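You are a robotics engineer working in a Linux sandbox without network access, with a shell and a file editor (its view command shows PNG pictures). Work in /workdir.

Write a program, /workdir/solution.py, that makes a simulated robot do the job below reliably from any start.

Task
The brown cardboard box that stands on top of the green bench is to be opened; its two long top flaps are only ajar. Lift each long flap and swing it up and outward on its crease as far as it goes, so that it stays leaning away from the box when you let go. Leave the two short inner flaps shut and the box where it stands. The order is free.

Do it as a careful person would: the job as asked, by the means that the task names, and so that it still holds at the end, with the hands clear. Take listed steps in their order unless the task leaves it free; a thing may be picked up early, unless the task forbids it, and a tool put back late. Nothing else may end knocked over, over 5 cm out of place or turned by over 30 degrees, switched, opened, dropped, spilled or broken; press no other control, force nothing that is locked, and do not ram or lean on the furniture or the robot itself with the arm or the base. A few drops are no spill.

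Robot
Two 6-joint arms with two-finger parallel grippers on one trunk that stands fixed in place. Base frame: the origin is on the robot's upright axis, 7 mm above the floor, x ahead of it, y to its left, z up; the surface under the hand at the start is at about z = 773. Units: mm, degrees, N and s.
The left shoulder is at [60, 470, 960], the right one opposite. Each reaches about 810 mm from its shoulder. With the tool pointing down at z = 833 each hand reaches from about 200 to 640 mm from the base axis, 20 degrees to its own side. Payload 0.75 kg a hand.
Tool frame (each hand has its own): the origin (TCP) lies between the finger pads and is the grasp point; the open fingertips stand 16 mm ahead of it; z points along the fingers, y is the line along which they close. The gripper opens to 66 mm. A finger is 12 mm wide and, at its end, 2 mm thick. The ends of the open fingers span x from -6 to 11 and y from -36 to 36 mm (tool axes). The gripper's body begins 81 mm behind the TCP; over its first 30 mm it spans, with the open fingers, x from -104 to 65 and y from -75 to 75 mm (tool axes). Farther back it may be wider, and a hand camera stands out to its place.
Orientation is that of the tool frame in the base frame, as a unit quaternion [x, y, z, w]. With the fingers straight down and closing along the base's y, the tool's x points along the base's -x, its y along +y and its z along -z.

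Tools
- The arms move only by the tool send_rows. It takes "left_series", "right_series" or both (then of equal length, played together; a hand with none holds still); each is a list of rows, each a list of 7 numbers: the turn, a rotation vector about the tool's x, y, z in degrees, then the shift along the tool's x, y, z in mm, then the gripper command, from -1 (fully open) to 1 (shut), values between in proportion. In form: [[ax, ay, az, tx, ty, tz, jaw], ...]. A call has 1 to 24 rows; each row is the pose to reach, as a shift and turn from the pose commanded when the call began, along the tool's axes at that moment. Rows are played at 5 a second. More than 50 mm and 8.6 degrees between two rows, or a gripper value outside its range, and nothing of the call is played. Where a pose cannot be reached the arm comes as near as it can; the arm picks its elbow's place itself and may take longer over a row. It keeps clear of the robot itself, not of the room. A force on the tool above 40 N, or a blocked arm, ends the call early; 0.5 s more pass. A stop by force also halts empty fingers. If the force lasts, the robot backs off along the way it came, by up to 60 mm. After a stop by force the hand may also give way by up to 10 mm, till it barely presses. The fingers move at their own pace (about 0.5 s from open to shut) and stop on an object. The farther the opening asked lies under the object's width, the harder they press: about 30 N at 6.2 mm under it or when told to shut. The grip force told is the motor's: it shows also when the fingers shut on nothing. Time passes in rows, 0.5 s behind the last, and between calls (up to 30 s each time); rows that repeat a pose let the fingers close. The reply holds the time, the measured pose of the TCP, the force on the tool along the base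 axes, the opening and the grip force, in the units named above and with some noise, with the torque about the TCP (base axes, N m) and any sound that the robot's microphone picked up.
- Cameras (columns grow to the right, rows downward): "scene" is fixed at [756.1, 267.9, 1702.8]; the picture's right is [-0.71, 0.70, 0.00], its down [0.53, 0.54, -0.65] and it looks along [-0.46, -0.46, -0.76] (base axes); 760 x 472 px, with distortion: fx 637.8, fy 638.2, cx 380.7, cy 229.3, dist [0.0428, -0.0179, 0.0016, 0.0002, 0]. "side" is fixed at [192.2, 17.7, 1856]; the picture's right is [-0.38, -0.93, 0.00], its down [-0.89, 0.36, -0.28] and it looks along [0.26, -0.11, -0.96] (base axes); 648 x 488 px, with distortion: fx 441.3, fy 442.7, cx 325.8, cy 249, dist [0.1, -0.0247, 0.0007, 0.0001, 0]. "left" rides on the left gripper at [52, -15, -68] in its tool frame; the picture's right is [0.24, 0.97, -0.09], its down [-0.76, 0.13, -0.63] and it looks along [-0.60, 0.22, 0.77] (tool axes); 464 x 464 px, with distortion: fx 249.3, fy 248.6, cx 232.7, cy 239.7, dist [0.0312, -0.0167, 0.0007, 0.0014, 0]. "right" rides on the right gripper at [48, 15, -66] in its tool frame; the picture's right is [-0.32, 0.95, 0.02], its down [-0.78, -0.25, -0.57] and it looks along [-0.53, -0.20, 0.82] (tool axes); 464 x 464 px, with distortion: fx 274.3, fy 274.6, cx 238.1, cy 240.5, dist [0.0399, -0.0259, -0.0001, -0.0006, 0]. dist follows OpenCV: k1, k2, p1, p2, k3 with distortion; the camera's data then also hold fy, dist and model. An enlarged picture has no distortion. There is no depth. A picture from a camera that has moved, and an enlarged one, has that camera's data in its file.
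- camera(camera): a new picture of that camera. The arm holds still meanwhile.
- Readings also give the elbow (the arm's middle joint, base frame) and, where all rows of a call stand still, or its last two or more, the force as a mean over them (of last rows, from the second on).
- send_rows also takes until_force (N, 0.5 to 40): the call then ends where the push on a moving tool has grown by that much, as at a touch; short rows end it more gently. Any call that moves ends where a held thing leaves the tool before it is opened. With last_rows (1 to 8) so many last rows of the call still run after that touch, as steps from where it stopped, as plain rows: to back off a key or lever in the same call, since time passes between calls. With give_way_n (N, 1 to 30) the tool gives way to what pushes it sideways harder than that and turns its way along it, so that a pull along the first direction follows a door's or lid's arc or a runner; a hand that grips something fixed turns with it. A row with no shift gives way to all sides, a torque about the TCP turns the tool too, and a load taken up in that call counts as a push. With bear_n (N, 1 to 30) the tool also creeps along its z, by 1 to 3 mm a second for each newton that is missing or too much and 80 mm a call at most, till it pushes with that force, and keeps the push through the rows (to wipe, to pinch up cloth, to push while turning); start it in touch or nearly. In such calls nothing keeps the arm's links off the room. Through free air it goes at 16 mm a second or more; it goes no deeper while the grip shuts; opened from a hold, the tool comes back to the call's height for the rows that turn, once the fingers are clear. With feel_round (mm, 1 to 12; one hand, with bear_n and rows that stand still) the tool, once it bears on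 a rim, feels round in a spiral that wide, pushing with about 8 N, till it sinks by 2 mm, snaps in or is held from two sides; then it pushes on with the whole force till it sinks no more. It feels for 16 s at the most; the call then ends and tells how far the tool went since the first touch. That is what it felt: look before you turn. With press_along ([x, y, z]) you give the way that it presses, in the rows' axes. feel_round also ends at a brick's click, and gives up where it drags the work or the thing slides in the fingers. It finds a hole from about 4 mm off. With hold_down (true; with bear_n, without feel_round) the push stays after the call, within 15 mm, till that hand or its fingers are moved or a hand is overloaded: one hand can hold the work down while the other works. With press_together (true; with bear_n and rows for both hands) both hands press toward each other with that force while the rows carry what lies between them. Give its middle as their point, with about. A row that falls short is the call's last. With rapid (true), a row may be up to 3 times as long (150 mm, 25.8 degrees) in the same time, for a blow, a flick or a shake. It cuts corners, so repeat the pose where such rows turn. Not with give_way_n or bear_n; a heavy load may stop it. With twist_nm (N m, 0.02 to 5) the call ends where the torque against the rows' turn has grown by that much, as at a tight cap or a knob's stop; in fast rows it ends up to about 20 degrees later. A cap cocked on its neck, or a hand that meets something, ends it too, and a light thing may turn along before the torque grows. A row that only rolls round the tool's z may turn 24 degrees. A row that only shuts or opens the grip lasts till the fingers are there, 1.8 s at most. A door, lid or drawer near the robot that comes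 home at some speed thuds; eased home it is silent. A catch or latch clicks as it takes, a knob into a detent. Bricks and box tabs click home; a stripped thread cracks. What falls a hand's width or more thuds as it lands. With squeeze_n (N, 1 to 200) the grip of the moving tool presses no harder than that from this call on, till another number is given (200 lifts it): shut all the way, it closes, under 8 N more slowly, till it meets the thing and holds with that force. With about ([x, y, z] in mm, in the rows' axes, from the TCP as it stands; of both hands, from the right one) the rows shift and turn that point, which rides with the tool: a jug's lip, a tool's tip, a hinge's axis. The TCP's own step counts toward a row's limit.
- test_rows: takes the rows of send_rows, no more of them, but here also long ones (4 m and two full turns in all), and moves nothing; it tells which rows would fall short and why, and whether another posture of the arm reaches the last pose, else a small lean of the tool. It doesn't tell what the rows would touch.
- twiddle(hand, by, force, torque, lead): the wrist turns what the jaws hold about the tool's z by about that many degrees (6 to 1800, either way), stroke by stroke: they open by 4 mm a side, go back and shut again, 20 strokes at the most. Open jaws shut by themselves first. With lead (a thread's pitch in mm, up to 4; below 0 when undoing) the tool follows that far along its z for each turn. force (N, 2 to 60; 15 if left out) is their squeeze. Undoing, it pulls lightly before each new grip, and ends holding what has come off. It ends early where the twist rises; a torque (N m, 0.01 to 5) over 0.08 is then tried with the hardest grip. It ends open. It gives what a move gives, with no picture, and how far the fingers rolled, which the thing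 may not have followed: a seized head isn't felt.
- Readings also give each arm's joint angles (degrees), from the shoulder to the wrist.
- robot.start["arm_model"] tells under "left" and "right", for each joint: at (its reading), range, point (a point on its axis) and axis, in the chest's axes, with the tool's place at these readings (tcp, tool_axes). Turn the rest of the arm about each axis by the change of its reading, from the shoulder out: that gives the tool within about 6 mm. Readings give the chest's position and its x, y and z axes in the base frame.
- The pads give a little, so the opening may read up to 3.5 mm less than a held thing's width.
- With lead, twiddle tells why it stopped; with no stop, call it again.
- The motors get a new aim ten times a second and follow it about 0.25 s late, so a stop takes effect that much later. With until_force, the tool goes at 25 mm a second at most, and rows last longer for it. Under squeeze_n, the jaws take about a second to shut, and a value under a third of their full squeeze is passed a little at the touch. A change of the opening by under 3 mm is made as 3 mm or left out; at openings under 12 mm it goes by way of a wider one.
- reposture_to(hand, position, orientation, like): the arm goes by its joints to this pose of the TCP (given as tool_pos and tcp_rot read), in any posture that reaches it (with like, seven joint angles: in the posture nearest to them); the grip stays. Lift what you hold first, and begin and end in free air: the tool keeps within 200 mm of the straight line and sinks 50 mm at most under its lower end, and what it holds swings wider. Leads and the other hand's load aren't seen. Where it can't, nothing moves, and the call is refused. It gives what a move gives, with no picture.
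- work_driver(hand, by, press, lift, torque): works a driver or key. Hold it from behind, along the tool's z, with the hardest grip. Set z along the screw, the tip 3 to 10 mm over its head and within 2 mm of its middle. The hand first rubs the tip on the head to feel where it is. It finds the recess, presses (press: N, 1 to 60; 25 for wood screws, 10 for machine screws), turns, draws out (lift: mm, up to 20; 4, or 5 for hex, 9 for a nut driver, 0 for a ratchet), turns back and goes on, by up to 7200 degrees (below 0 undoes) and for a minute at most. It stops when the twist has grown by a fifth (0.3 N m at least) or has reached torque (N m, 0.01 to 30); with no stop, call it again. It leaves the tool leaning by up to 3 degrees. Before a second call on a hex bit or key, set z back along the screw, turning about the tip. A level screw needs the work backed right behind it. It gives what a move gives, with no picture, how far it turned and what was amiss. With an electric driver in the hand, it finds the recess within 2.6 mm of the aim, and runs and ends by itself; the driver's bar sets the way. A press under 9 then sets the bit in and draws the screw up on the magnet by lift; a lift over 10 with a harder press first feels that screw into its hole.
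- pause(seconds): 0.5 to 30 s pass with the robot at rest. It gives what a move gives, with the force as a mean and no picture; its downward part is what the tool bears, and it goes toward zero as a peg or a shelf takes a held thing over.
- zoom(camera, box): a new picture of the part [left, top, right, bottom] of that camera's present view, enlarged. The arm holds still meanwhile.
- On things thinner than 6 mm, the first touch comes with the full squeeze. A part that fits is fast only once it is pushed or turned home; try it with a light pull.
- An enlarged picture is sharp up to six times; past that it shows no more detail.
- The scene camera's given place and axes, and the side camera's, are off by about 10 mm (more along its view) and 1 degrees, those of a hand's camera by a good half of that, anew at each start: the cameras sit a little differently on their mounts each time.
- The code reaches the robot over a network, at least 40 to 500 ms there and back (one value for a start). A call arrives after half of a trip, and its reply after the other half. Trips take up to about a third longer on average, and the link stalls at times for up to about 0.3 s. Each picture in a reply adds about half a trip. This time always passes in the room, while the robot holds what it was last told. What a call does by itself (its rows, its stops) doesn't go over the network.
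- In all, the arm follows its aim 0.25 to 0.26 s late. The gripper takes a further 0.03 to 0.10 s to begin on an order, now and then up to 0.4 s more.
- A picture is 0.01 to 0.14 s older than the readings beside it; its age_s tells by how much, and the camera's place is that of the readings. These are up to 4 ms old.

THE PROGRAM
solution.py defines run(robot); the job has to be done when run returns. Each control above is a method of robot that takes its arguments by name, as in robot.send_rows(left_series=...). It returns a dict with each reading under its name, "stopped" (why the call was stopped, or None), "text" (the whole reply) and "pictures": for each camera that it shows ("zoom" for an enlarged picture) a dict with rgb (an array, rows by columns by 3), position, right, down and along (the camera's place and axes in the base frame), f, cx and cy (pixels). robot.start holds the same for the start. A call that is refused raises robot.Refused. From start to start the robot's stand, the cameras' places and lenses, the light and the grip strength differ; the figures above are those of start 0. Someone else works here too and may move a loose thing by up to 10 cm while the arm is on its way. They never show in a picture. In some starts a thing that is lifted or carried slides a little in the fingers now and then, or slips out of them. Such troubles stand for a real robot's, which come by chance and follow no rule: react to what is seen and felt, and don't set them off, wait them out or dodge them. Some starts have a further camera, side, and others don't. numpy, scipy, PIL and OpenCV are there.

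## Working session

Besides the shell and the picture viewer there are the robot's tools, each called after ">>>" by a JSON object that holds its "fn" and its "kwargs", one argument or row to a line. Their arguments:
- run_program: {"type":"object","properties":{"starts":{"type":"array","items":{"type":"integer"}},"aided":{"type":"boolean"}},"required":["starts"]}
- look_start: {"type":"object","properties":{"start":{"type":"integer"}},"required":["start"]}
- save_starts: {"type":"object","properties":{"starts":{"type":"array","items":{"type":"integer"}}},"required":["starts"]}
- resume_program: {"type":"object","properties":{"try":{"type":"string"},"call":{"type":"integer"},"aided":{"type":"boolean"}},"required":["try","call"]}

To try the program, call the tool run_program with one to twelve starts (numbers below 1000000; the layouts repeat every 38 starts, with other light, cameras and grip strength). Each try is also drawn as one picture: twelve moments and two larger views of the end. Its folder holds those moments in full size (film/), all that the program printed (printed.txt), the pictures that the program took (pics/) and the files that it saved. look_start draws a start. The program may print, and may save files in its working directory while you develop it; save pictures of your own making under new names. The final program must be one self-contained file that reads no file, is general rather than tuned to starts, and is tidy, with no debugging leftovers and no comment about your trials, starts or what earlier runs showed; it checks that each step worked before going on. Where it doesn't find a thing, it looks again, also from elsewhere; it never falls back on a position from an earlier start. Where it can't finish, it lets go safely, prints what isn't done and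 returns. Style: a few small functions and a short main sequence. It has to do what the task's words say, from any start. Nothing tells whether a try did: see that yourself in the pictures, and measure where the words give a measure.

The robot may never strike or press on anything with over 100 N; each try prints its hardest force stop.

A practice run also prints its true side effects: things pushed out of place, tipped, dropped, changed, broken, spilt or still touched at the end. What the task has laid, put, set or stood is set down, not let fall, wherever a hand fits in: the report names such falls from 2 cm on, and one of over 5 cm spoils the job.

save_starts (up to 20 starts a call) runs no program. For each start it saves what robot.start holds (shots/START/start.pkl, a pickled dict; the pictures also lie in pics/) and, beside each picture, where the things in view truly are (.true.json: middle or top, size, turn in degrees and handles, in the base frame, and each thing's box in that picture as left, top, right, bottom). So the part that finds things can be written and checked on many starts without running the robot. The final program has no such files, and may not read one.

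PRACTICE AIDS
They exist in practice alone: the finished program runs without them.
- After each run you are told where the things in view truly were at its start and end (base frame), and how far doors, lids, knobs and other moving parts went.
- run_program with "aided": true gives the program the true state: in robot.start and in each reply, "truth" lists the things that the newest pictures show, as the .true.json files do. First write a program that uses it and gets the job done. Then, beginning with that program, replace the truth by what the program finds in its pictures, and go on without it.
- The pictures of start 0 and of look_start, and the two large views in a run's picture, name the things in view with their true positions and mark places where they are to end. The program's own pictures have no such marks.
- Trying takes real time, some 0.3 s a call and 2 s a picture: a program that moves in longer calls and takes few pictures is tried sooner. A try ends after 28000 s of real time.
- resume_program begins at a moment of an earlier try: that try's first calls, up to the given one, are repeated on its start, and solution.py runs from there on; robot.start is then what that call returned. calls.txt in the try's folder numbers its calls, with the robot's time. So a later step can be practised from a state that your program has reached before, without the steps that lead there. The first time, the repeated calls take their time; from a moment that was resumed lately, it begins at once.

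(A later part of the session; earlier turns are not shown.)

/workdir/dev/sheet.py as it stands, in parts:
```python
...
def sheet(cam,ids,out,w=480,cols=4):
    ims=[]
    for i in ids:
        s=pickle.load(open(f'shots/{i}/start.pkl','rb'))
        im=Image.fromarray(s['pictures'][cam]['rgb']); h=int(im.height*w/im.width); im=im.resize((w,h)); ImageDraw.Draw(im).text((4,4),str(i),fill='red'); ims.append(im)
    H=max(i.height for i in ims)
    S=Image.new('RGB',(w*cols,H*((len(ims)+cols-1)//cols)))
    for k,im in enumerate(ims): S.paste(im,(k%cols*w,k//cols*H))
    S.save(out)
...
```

View /workdir/dev/sc0.png

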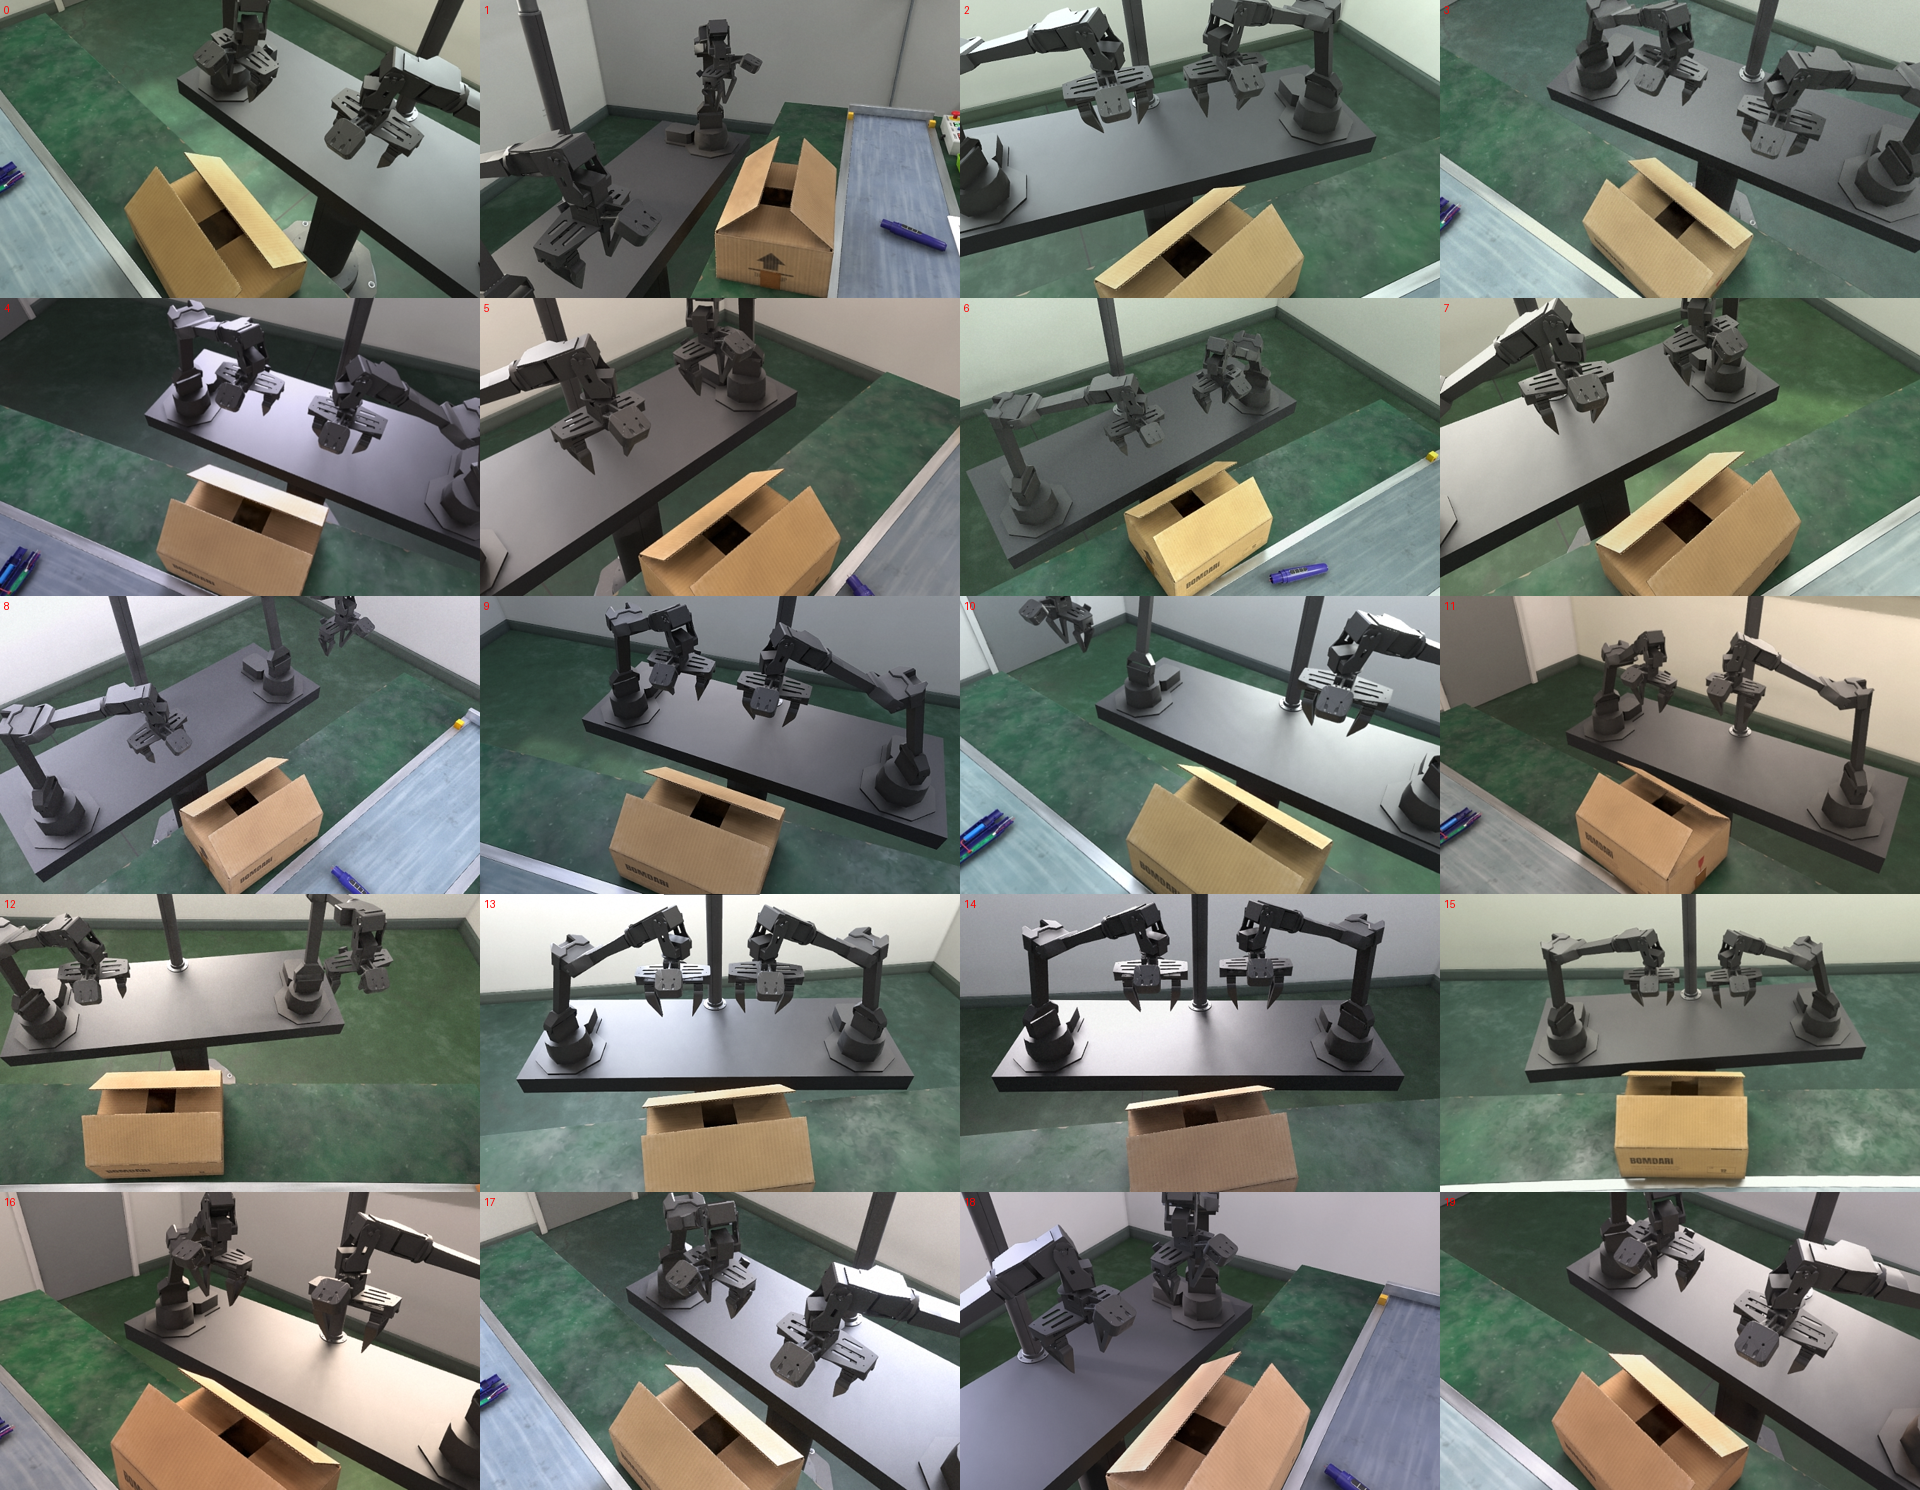

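View /workdir/dev/r0.png

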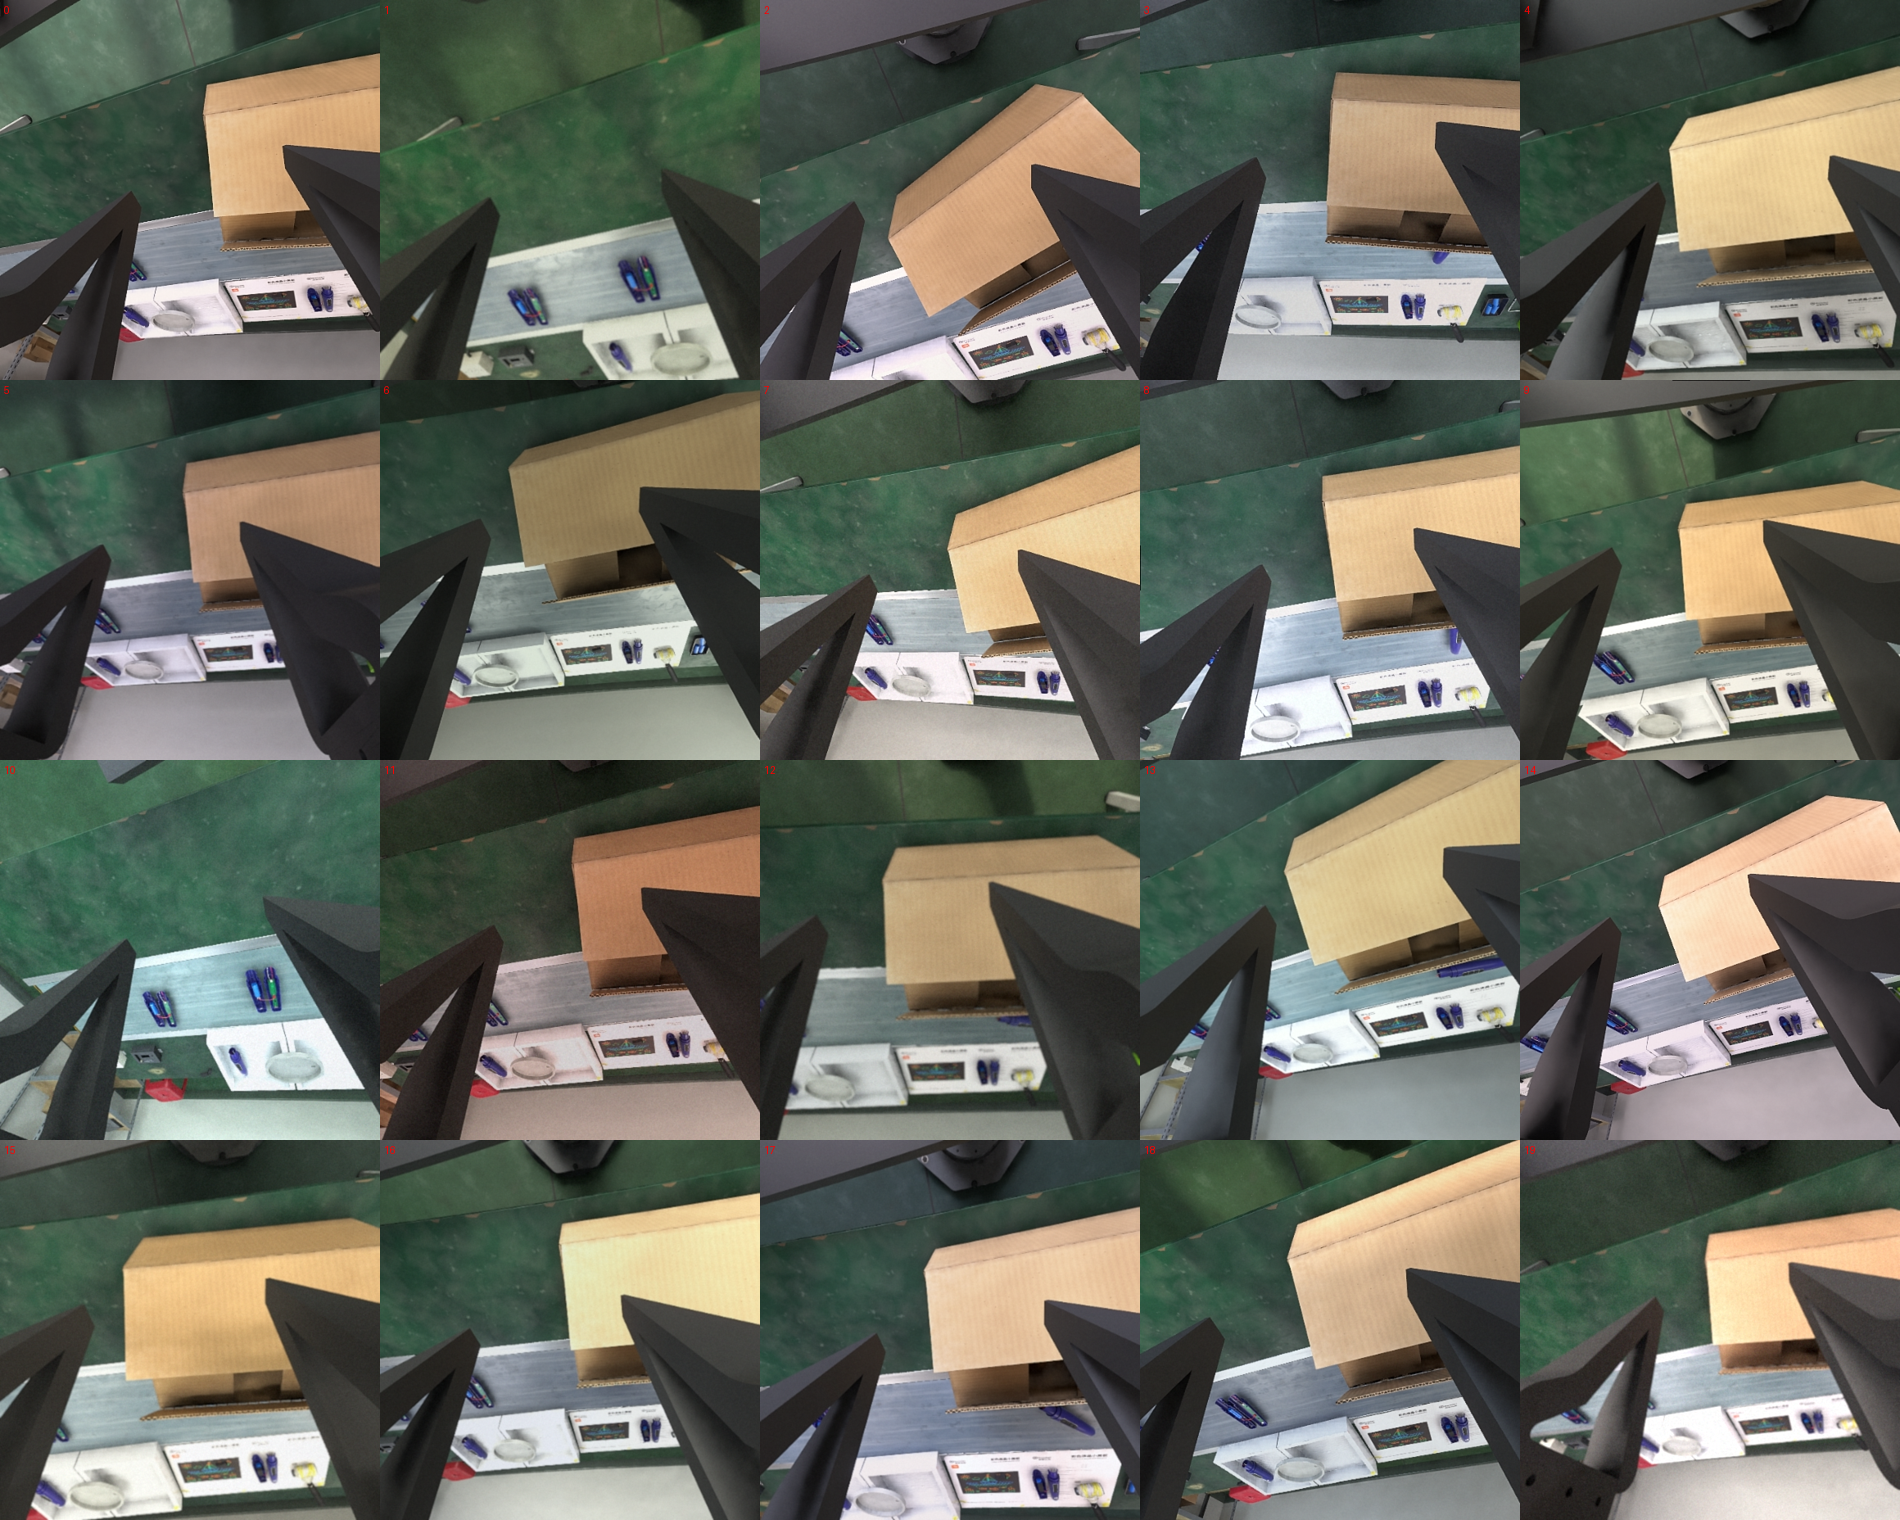

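```bash
cd /workdir; cat > solution.py <<'E'
import numpy as np, time
from scipy.spatial.transform import Rotation as Rot
def show(tag, r):
    print('-----', tag, list(r.keys()), list(r.get('pictures', {})))
    print(r['text'])
def run(robot):
    print([a for a in dir(robot) if not a.startswith('_')])
    print(robot.start.get('truth'))
    r = robot.send_rows(right_series=[[0,0,0,0,0,-20,1]]*4)
    show('rows', r)
    r = robot.test_rows(right_series=[[0,0,0,-200,0,0,1],[0,0,0,-400,0,0,1]])
    show('test', r)
    q = (Rot.from_euler('z', 90, degrees=True)*Rot.from_quat([0,1,0,0])).as_quat()
    r = robot.reposture_to(hand='right', position=[400,-200,1150], orientation=list(q))
    show('repost', r)
    r = robot.camera(camera='scene'); show('cam', r)
    r = robot.zoom(camera='scene', box=[150,0,500,300]); show('zoom', r)
    print({k:(v if k!='rgb' else v.shape) for k,v in r['pictures']['zoom'].items()})
    r = robot.pause(seconds=1); show('pause', r)
    r = robot.camera(camera='right'); show('cam', r)
    r = robot.camera(camera='left'); show('cam', r)
E
```

```text
(no output)
```

>>> {"fn": "run_program", "kwargs": {
  "starts": [0],
  "aided": true
}}

```text
start 0: the program ran to its end; ended at 7 s after 8 calls; force stops 0; side effects: none; picture: runs/003_start0/film.png
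truly, at the start (base frame, mm): cardboard box back flap middle [424.0, -56.0, 957.0], turned to -48.2 degrees (shut -90.0, open 60.0); cardboard box front flap middle [582.0, -85.0, 957.0], turned to -48.2 degrees (shut -90.0, open 60.0); cardboard box left flap middle [484.0, -171.0, 911.0], turned to -90.0 degrees (shut -90.0, open 60.0); cardboard box right flap middle [521.0, 30.0, 911.0], turned to -90.0 degrees (shut -90.0, open 60.0); cardboard box middle [503.0, -71.0, 842.0], turned 80.0 degrees
truly, at the end (base frame, mm): cardboard box back flap middle [424.0, -56.0, 957.0], turned to -48.2 degrees (shut -90.0, open 60.0); cardboard box front flap middle [582.0, -85.0, 957.0], turned to -48.2 degrees (shut -90.0, open 60.0); cardboard box left flap middle [484.0, -171.0, 911.0], turned to -90.0 degrees (shut -90.0, open 60.0); cardboard box right flap middle [521.0, 30.0, 911.0], turned to -90.0 degrees (shut -90.0, open 60.0); cardboard box middle [503.0, -71.0, 842.0], turned 80.0 degrees
truly, parts that move: cardboard box back flap turns from -90 (shut) to 60 (open) degrees: -48.2 at the start, -48.2 to -48.2 on the way, -48.2 at the end; cardboard box front flap turns from -90 (shut) to 60 (open) degrees: -48.2 at the start, -48.2 to -48.2 on the way, -48.2 at the end; cardboard box left flap turns from -90 (shut) to 60 (open) degrees: -90 at the start, -90 to -90 on the way, -90 at the end; cardboard box right flap turns from -90 (shut) to 60 (open) degrees: -90 at the start, -90 to -90 on the way, -90 at the end
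th', 'pictures'] []
t: 3.8
left_tool_pos: [273.5, 97.8, 1137.1]
left_tcp_rot: [0.001, 1.0, 0.005, -0.004]
left_force: [-2.3, 2.8, -2.1]
left_torque: [-0.12, -0.2, 0.1]
left_width: 66.0
left_gripper_force: 0.1
left_joint angles: [60.1, 19.0, 0.0, 48.9, 0.2, 112.8, 60.1]
left_elbow: [137.0, 336.0, 1223.8]
right_tool_pos: [399.0, -198.3, 1144.6]
right_tcp_rot: [-0.706, 0.708, 0.002, -0.009]
right_force: [-19.7, -14.9, -17.9]
right_torque: [0.15, -0.27, -0.05]
right_width: 0.0
right_gripper_force: 23.7
right_joint angles: [38.6, 21.8, 0.0, 42.9, 0.2, 116.3, -51.1]
right_elbow: [190.2, -366.1, 1216.1]
chest position: [0.1, -0.1, 960.0]
chest axes: [[1.0, 0.0, 0.0], [0.0, 1.0, 0.0], [0.0, 0.0, 1.0]]
----- cam ['stopped', 'text', 'taken', 'truth', 'pictures'] ['scene']
taken
----- zoom ['stopped', 'text', '1.58 times; it has an f, cx and cy of its own', 'truth', 'pictures'] ['zoom']
1.58 times; it has an f, cx and cy of its own
{'position': array([ 756.1,  267.9, 1702.8]), 'right': array([-0.7127,  0.7015,  0.    ]), 'down': array([ 0.5335,  0.542 , -0.6493]), 'along': array([-0.4555, -0.4627, -0.7605]), 'f': 1008.7, 'cx': 467.2, 'cy': 360.9, 'age_s': 0.046, 'rgb': (473, 760, 3)}
----- pause ['stopped', 'text', 't', 'left_tool_pos', 'left_tcp_rot', 'left_force', 'left_mean force', 'left_torque', 'left_width', 'left_gripper_force', 'left_joint angles', 'left_elbow', 'right_tool_pos', 'right_tcp_rot', 'right_force', 'right_mean force', 'right_torque', 'right_width', 'right_gripper_force', 'right_joint angles', 'right_elbow', 'chest position', 'chest axes', 'truth', 'pictures'] []
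t: 6.1
left_tool_pos: [273.5, 97.8, 1137.1]
left_tcp_rot: [0.001, 1.0, 0.005, -0.004]
left_force: [-1.7, 2.4, -1.6]
left_mean force: [-1.97, 2.14, -2.4]
left_torque: [-0.14, -0.21, 0.05]
left_width: 66.0
left_gripper_force: 0.0
left_joint angles: [60.1, 19.0, 0.0, 48.9, 0.2, 112.8, 60.1]
left_elbow: [137.0, 336.0, 1223.8]
right_tool_pos: [400.4, -198.4, 1144.7]
right_tcp_rot: [0.707, -0.707, 0.0, 0.007]
right_force: [2.7, 2.9, 5.9]
right_mean force: [2.69, 2.24, 5.85]
right_torque: [-0.11, 0.34, -0.01]
right_width: 0.0
right_gripper_force: 23.1
right_joint angles: [38.6, 21.9, 0.0, 42.9, -0.1, 116.1, -51.5]
right_elbow: [190.2, -366.1, 1216.1]
chest position: [0.1, -0.1, 960.0]
chest axes: [[1.0, 0.0, 0.0], [0.0, 1.0, 0.0], [0.0, 0.0, 1.0]]
----- cam ['stopped', 'text', 'taken', 'truth', 'pictures'] ['right']
taken
----- cam ['stopped', 'text', 'taken', 'truth', 'pictures'] ['left']
taken
```

```bash
cd /workdir; ls -R runs/003_start0 | head -50; cat runs/003_start0/calls.txt; grep -v '^left_\|^chest' runs/003_start0/printed.txt | cut -c1-600 | head -60
```

```text
runs/003_start0:
calls.txt
film
film.png
pics
printed.txt
solution.py

runs/003_start0/film:
00_0s.png
01_0s.png
02_0s.png
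03_4s.png
04_4s.png
05_4s.png
06_4s.png
07_4s.png
08_4s.png
09_7s.png
10_7s.png
11_7s.png

runs/003_start0/pics:
000_left.json
000_left.png
000_right.json
000_right.png
000_scene.json
000_scene.png
000_side.json
000_side.png
004_scene.json
004_scene.png
005_zoom.json
005_zoom.png
007_right.json
007_right.png
008_left.json
008_left.png
1 1.4 s send_rows
2 1.6 s test_rows
3 3.8 s reposture_to
4 4.0 s camera
5 4.3 s zoom
6 6.1 s pause
7 6.2 s camera
8 6.6 s camera
['Refused', 'start']
[{'name': 'cardboard box back flap', 'centre': [424.0, -56.0, 957.0], 'handles': [[466.0, -64.0, 995.0]], 'moves': 'turns', 'axis': [-0.18, -0.98, 0.0], 'pivot': [377.0, -48.0, 915.0], 'now': -48.2, 'shut_open': [-90.0, 60.0]}, {'name': 'cardboard box front flap', 'centre': [582.0, -85.0, 957.0], 'handles': [[540.0, -77.0, 995.0]], 'moves': 'turns', 'axis': [0.18, 0.98, 0.0], 'pivot': [628.0, -94.0, 915.0], 'now': -48.2, 'shut_open': [-90.0, 60.0]}, {'name': 'cardboard box left flap', 'centre': [484.0, -171.0, 911.0], 'handles': [[495.0, -114.0, 911.0]], 'moves': 'turns', 'axis': [0.98, -0.18,
----- rows ['stopped', 'text', 't', 'left_tool_pos', 'left_tcp_rot', 'left_force', 'left_mean force', 'left_torque', 'left_width', 'left_gripper_force', 'left_joint angles', 'left_elbow', 'right_tool_pos', 'right_tcp_rot', 'right_force', 'right_mean force', 'right_torque', 'right_width', 'right_gripper_force', 'right_joint angles', 'right_elbow', "right joints allow a turn about the tool's z of", 'chest position', 'chest axes', 'truth', 'pictures'] []
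t: 1.4
right_tool_pos: [297.5, -192.0, 1158.5]
right_tcp_rot: [0.0, 1.0, -0.003, -0.004]
right_force: [-10.8, -14.1, -14.8]
right_mean force: [-10.68, -13.24, -14.54]
right_torque: [0.21, -0.21, 0.02]
right_width: 0.0
right_gripper_force: 23.8
right_joint angles: [49.4, 5.2, 0.0, 64.4, 0.2, 111.0, 49.4]
right_elbow: [116.1, -404.0, 1252.9]
right joints allow a turn about the tool's z of: [120.0, -220.0]
----- test ['stopped', 'text', 'right hand would fall short', 'truth', 'pictures'] []
right hand would fall short: row 1, 2 (row 1: joint 5 at its end (1 is at the shoulder); short by 86.0 mm and 0.0 degrees; no clear posture reaches the last pose from here)
----- repost ['stopped', 'text', 't', 'left_tool_pos', 'left_tcp_rot', 'left_force', 'left_torque', 'left_width', 'left_gripper_force', 'left_joint angles', 'left_elbow', 'right_tool_pos', 'right_tcp_rot', 'right_force', 'right_torque', 'right_width', 'right_gripper_force', 'right_joint angles', 'right_elbow', 'chest position', 'chest axes', 'truth', 'pictures'] []
t: 3.8
right_tool_pos: [399.0, -198.3, 1144.6]
right_tcp_rot: [-0.706, 0.708, 0.002, -0.009]
right_force: [-19.7, -14.9, -17.9]
right_torque: [0.15, -0.27, -0.05]
right_width: 0.0
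right_gripper_force: 23.7
right_joint angles: [38.6, 21.8, 0.0, 42.9, 0.2, 116.3, -51.1]
right_elbow: [190.2, -366.1, 1216.1]
----- cam ['stopped', 'text', 'taken', 'truth', 'pictures'] ['scene']
taken
----- zoom ['stopped', 'text', '1.58 times; it has an f, cx and cy of its own', 'truth', 'pictures'] ['zoom']
1.58 times; it has an f, cx and cy of its own
{'position': array([ 756.1,  267.9, 1702.8]), 'right': array([-0.7127,  0.7015,  0.    ]), 'down': array([ 0.5335,  0.542 , -0.6493]), 'along': array([-0.4555, -0.4627, -0.7605]), 'f': 1008.7, 'cx': 467.2, 'cy': 360.9, 'age_s': 0.046, 'rgb': (473, 760, 3)}
----- pause ['stopped', 'text', 't', 'left_tool_pos', 'left_tcp_rot', 'left_force', 'left_mean force', 'left_torque', 'left_width', 'left_gripper_force', 'left_joint angles', 'left_elbow', 'right_tool_pos', 'right_tcp_rot', 'right_force', 'right_mean force', 'right_torque', 'right_width', 'right_gripper_force', 'right_joint angles', 'right_elbow', 'chest position', 'chest axes', 'truth', 'pictures'] []
t: 6.1
right_tool_pos: [400.4, -198.4, 1144.7]
right_tcp_rot: [0.707, -0.707, 0.0, 0.007]
right_force: [2.7, 2.9, 5.9]
right_mean force: [2.69, 2.24, 5.85]
right_torque: [-0.11, 0.34, -0.01]
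right_width: 0.0
right_gripper_force: 23.1
right_joint angles: [38.6, 21.9, 0.0, 42.9, -0.1, 116.1, -51.5]
right_elbow: [190.2, -366.1, 1216.1]
----- cam ['stopped', 'text', 'taken', 'truth', 'pictures'] ['right']
taken
----- cam ['stopped', 'text', 'taken', 'truth', 'pictures'] ['left']
taken
```

View /workdir/runs/003_start0/film.png

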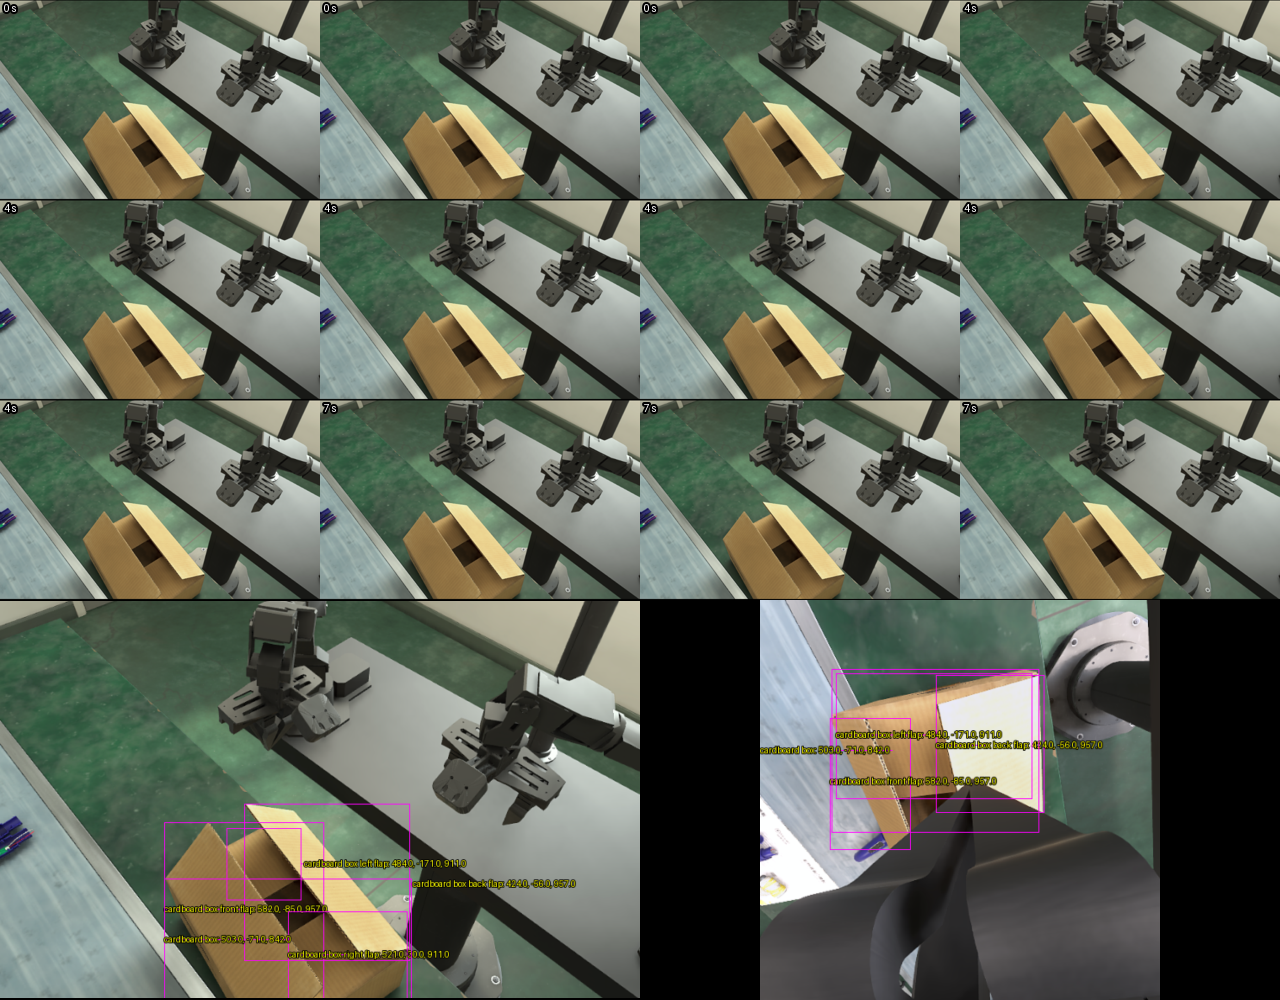

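```bash
cd /workdir; cat > dev/lib0.py <<'E'
import numpy as np, time, pickle
from scipy.spatial.transform import Rotation as Rot, Slerp
UP=np.array([0,0,1.])
def unit(v): v=np.asarray(v,float); return v/np.linalg.norm(v)
class Hand:
    def __init__(s, robot, side):
        s.robot, s.side = robot, side
        s.p=np.array(robot.start[side+'_tool_pos']); s.R=Rot.from_quat(robot.start[side+'_tcp_rot']); s.jaw=-1
    def rows(s, poses, step=30, turn=7):
        out=[]; p,R=s.p,s.R
        for q,Q in poses:
            n=int(max(1,np.ceil(np.linalg.norm(q-p)/step),np.ceil(np.degrees((R.inv()*Q).magnitude())/turn)))
            rv=(R.inv()*Q).as_rotvec()
            out+=[(p+(q-p)*k/n, R*Rot.from_rotvec(rv*k/n)) for k in range(1,n+1)]
            p,R=q,Q
        return out
    def rel(s,poses):
        return [[*map(float,(s.R.inv()*Q).as_rotvec(degrees=True)),*map(float,s.R.inv().apply(q-s.p)),s.jaw] for q,Q in poses]
    def move(s,poses,step=30,turn=7,**kw):
        poses=s.rows(poses,step,turn)
        for i in range(0,len(poses),24):
            part=poses[i:i+24]
            r=s.robot.send_rows(**{s.side+'_series':s.rel(part)},**kw)
            s.p,s.R=part[-1]
            if r['stopped']: print('STOPPED',r['stopped']); break
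        return r
    def goto(s,p,R):
        r=s.robot.reposture_to(hand=s.side,position=list(map(float,p)),orientation=list(map(float,R.as_quat())))
        s.p,s.R=np.array(p,float),R
        return r
def frame(z,yhint):
    z=unit(z); y=unit(yhint-z*(z@yhint)); return Rot.from_matrix(np.c_[np.cross(y,z),y,z])
def tr(r):
    return {t['name'].replace('cardboard box','').strip() or 'box':t for t in r['truth']}
E
cat dev/lib0.py > solution.py; cat >> solution.py <<'E'
def log(tag,h,r):
    T=tr(r); m=np.array(r[h.side+'_tool_pos'])
    print(tag,'t',r['t'],'err',np.round(m-h.p,1),'F',r[h.side+'_force'],{k:(v.get('now'),v.get('pivot')) if k!='box' else (v['centre'],v['yaw'],v['tilt']) for k,v in T.items() if k[:4] in('back','fron','box')}, r.get('sound'))
def run(robot):
    T=tr(robot.start); c=np.array(T['box']['centre']); L,W,H=T['box']['size']
    side='right' if c[1]<0 else 'left'; sg=1 if side=='right' else -1
    h=Hand(robot,side); o=Hand(robot,'left' if side=='right' else 'right')
    o.goto([300,470*sg,1157],Rot.from_quat([0,1,0,0]))
    h.jaw=1
    for name,t0,t1 in (('back flap',15,10),('front flap',35,55)):
        piv=np.array(T[name]['pivot']); out=piv-c; out[2]=0; out=unit(out)
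        along=np.cross(UP,out); along*=np.sign(along[1])*sg
        base=piv-along*70; r0=W/2-30
        def pose(th,r=r0):
            tilt=np.radians(np.interp(th,[-60,60],[t0,t1]))
            z=unit(out*np.sin(tilt)-UP*np.cos(tilt)+along*0.35)
            tip=base+r*(out*np.sin(np.radians(th))+UP*np.cos(np.radians(th)))
            return tip-16*z, frame(z,np.array([0,1.,0]) if 0 else along*sg)
        p,R=pose(-62,W/2-10)
        r=h.move([(p+UP*90,R)]); log('above',h,r)
        r=h.move([(p,R)],step=15); log('in',h,r); robot.camera(camera='scene')
        for th in list(range(-55,56,15))+[55,60,65,70,75]:
            r=h.move([pose(th)],step=10); log(f'{name} {th}',h,r)
        robot.camera(camera='scene');robot.camera(camera=side)
        for th in (60,45,30,15):
            r=h.move([pose(th)],step=10); log(f'{name} {th}',h,r)
        r=h.move([(h.p+UP*70,h.R)]); log('up',h,r)
        for k in range(3):
            r=robot.pause(seconds=3); log('wait',h,r)
        robot.camera(camera='scene')
E
```

```text
(no output)
```

>>> {"fn": "run_program", "kwargs": {
  "starts": [4],
  "aided": true
}}

```text
start 4: the program ran to its end; ended at 88 s after 55 calls; force stops 0; side effects: none; picture: runs/004_start4/film.png
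truly, at the start (base frame, mm): cardboard box back flap middle [363.0, -54.0, 984.0], turned to -48.3 degrees (shut -90.0, open 60.0); cardboard box front flap middle [535.0, -45.0, 984.0], turned to -48.3 degrees (shut -90.0, open 60.0); cardboard box right flap middle [443.0, 60.0, 934.0], turned to -90.0 degrees (shut -90.0, open 60.0); cardboard box left flap middle [455.0, -160.0, 934.0], turned to -90.0 degrees (shut -90.0, open 60.0); cardboard box middle [449.0, -50.0, 859.0], turned 93.0 degrees
truly, at the end (base frame, mm): cardboard box back flap middle [258.0, -69.0, 973.0], turned to 60.0 degrees (shut -90.0, open 60.0); cardboard box front flap middle [649.0, -38.0, 973.0], turned to 60.0 degrees (shut -90.0, open 60.0); cardboard box left flap middle [462.0, -163.0, 934.0], turned to -90.0 degrees (shut -90.0, open 60.0); cardboard box right flap middle [445.0, 57.0, 934.0], turned to -90.0 degrees (shut -90.0, open 60.0); cardboard box middle [453.0, -53.0, 859.0], turned 95.0 degrees; finished handle number eleven power button middle [724.0, 153.0, 821.0], slid to -0.0 (shut 0.0, open 1.0); finished handle number eleven plus button middle [723.0, 181.0, 819.0], slid to -0.0 (shut 0.0, open 1.0); finished handle number eleven middle [723.0, 174.0, 802.0], turned -179.0 degrees
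truly, parts that move: cardboard box back flap turns from -90 (shut) to 60 (open) degrees: -48.3 at the start, -48.3 to 60 on the way, 60 at the end; cardboard box front flap turns from -90 (shut) to 60 (open) degrees: -48.3 at the start, -48.7 to 60 on the way, 60 at the end; cardboard box right flap turns from -90 (shut) to 60 (open) degrees: -90 at the start, -90 to -90 on the way, -90 at the end; cardboard box left flap turns from -90 (shut) to 60 (open) degrees: -90 at the start, -90 to -90 on the way, -90 at the end; finished handle number eleven power button slides from 0 (shut) to 1 (open) mm: -0 at the start, -0 to -0 on the way, -0 at the end; finished handle number eleven plus button slides from 0 (shut) to 1 (open) mm: -0 at the start, -0 to -0 on the way, -0 at the end
311.0, -57.0, 939.0]), 'front flap': (58.7, [586.0, -43.0, 939.0]), 'box': ([448.0, -50.0, 859.0], 93.0, 0)} None
front flap 60 t 63.9 err [-4.   1.5  3.9] F [-12.6, -7.5, 2.0] {'back flap': (60.0, [313.0, -58.0, 941.0]), 'front flap': (60.0, [587.0, -42.0, 939.0]), 'box': ([449.0, -50.0, 861.0], 93.0, 1)} None
front flap 65 t 65.0 err [-3.7  1.4  9.4] F [-20.1, -12.4, 2.4] {'back flap': (60.0, [318.0, -57.0, 950.0]), 'front flap': (60.0, [592.0, -42.0, 939.0]), 'box': ([452.0, -50.0, 865.0], 93.0, 2)} None
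front flap 70 t 66.1 err [-1.7  1.6 10.8] F [-20.1, -13.4, 2.5] {'back flap': (60.0, [327.0, -57.0, 963.0]), 'front flap': (60.0, [600.0, -42.0, 938.0]), 'box': ([456.0, -50.0, 872.0], 93.0, 5)} None
front flap 75 t 67.2 err [-1.2  1.7 12.3] F [-17.4, -11.8, 3.5] {'back flap': (60.0, [336.0, -56.0, 977.0]), 'front flap': (60.0, [608.0, -41.0, 937.0]), 'box': ([461.0, -49.0, 879.0], 93.0, 8)} None
front flap 60 t 69.7 err [  3.1   1.  -12.7] F [24.2, 14.1, 3.3] {'back flap': (60.0, [332.0, -57.0, 971.0]), 'front flap': (60.0, [604.0, -42.0, 938.0]), 'box': ([458.0, -50.0, 875.0], 93.0, 7)} None
front flap 45 t 71.1 err [  2.5   1.3 -24.7] F [15.5, 10.2, -2.2] {'back flap': (60.0, [316.0, -64.0, 939.0]), 'front flap': (60.0, [590.0, -42.0, 939.0]), 'box': ([453.0, -53.0, 859.0], 95.0, 0)} None
front flap 30 t 72.7 err [  4.4   1.2 -22.8] F [25.1, 14.8, 1.5] {'back flap': (60.0, [316.0, -64.0, 939.0]), 'front flap': (60.0, [590.0, -42.0, 939.0]), 'box': ([453.0, -53.0, 859.0], 95.0, 0)} None
front flap 15 t 74.1 err [  5.    0.6 -18.9] F [22.9, 14.0, 2.2] {'back flap': (60.0, [316.0, -64.0, 939.0]), 'front flap': (60.0, [590.0, -42.0, 939.0]), 'box': ([453.0, -53.0, 859.0], 95.0, 0)} None
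up t 75.5 err [  1.9  -1.6 -12.3] F [-15.5, -10.0, -10.7] {'back flap': (60.0, [316.0, -64.0, 939.0]), 'front flap': (60.0, [590.0, -42.0, 939.0]), 'box': ([453.0, -53.0, 859.0], 95.0, 0)} None
wait t 79.4 err [  1.6  -1.4 -11.2] F [-16.8, -12.4, -12.9] {'back flap': (60.0, [316.0, -64.0, 939.0]), 'front flap': (60.0, [590.0, -42.0, 939.0]), 'box': ([453.0, -53.0, 859.0], 95.0, 0)} None
wait t 83.2 err [  1.6  -1.4 -11.1] F [-17.0, -10.7, -13.0] {'back flap': (60.0, [316.0, -64.0, 939.0]), 'front flap': (60.0, [590.0, -42.0, 939.0]), 'box': ([453.0, -53.0, 859.0], 95.0, 0)} None
wait t 87.1 err [  1.6  -1.4 -11.1] F [-17.1, -10.3, -10.4] {'back flap': (60.0, [316.0, -64.0, 939.0]), 'front flap': (60.0, [590.0, -42.0, 939.0]), 'box': ([453.0, -53.0, 859.0], 95.0, 0)} None
```

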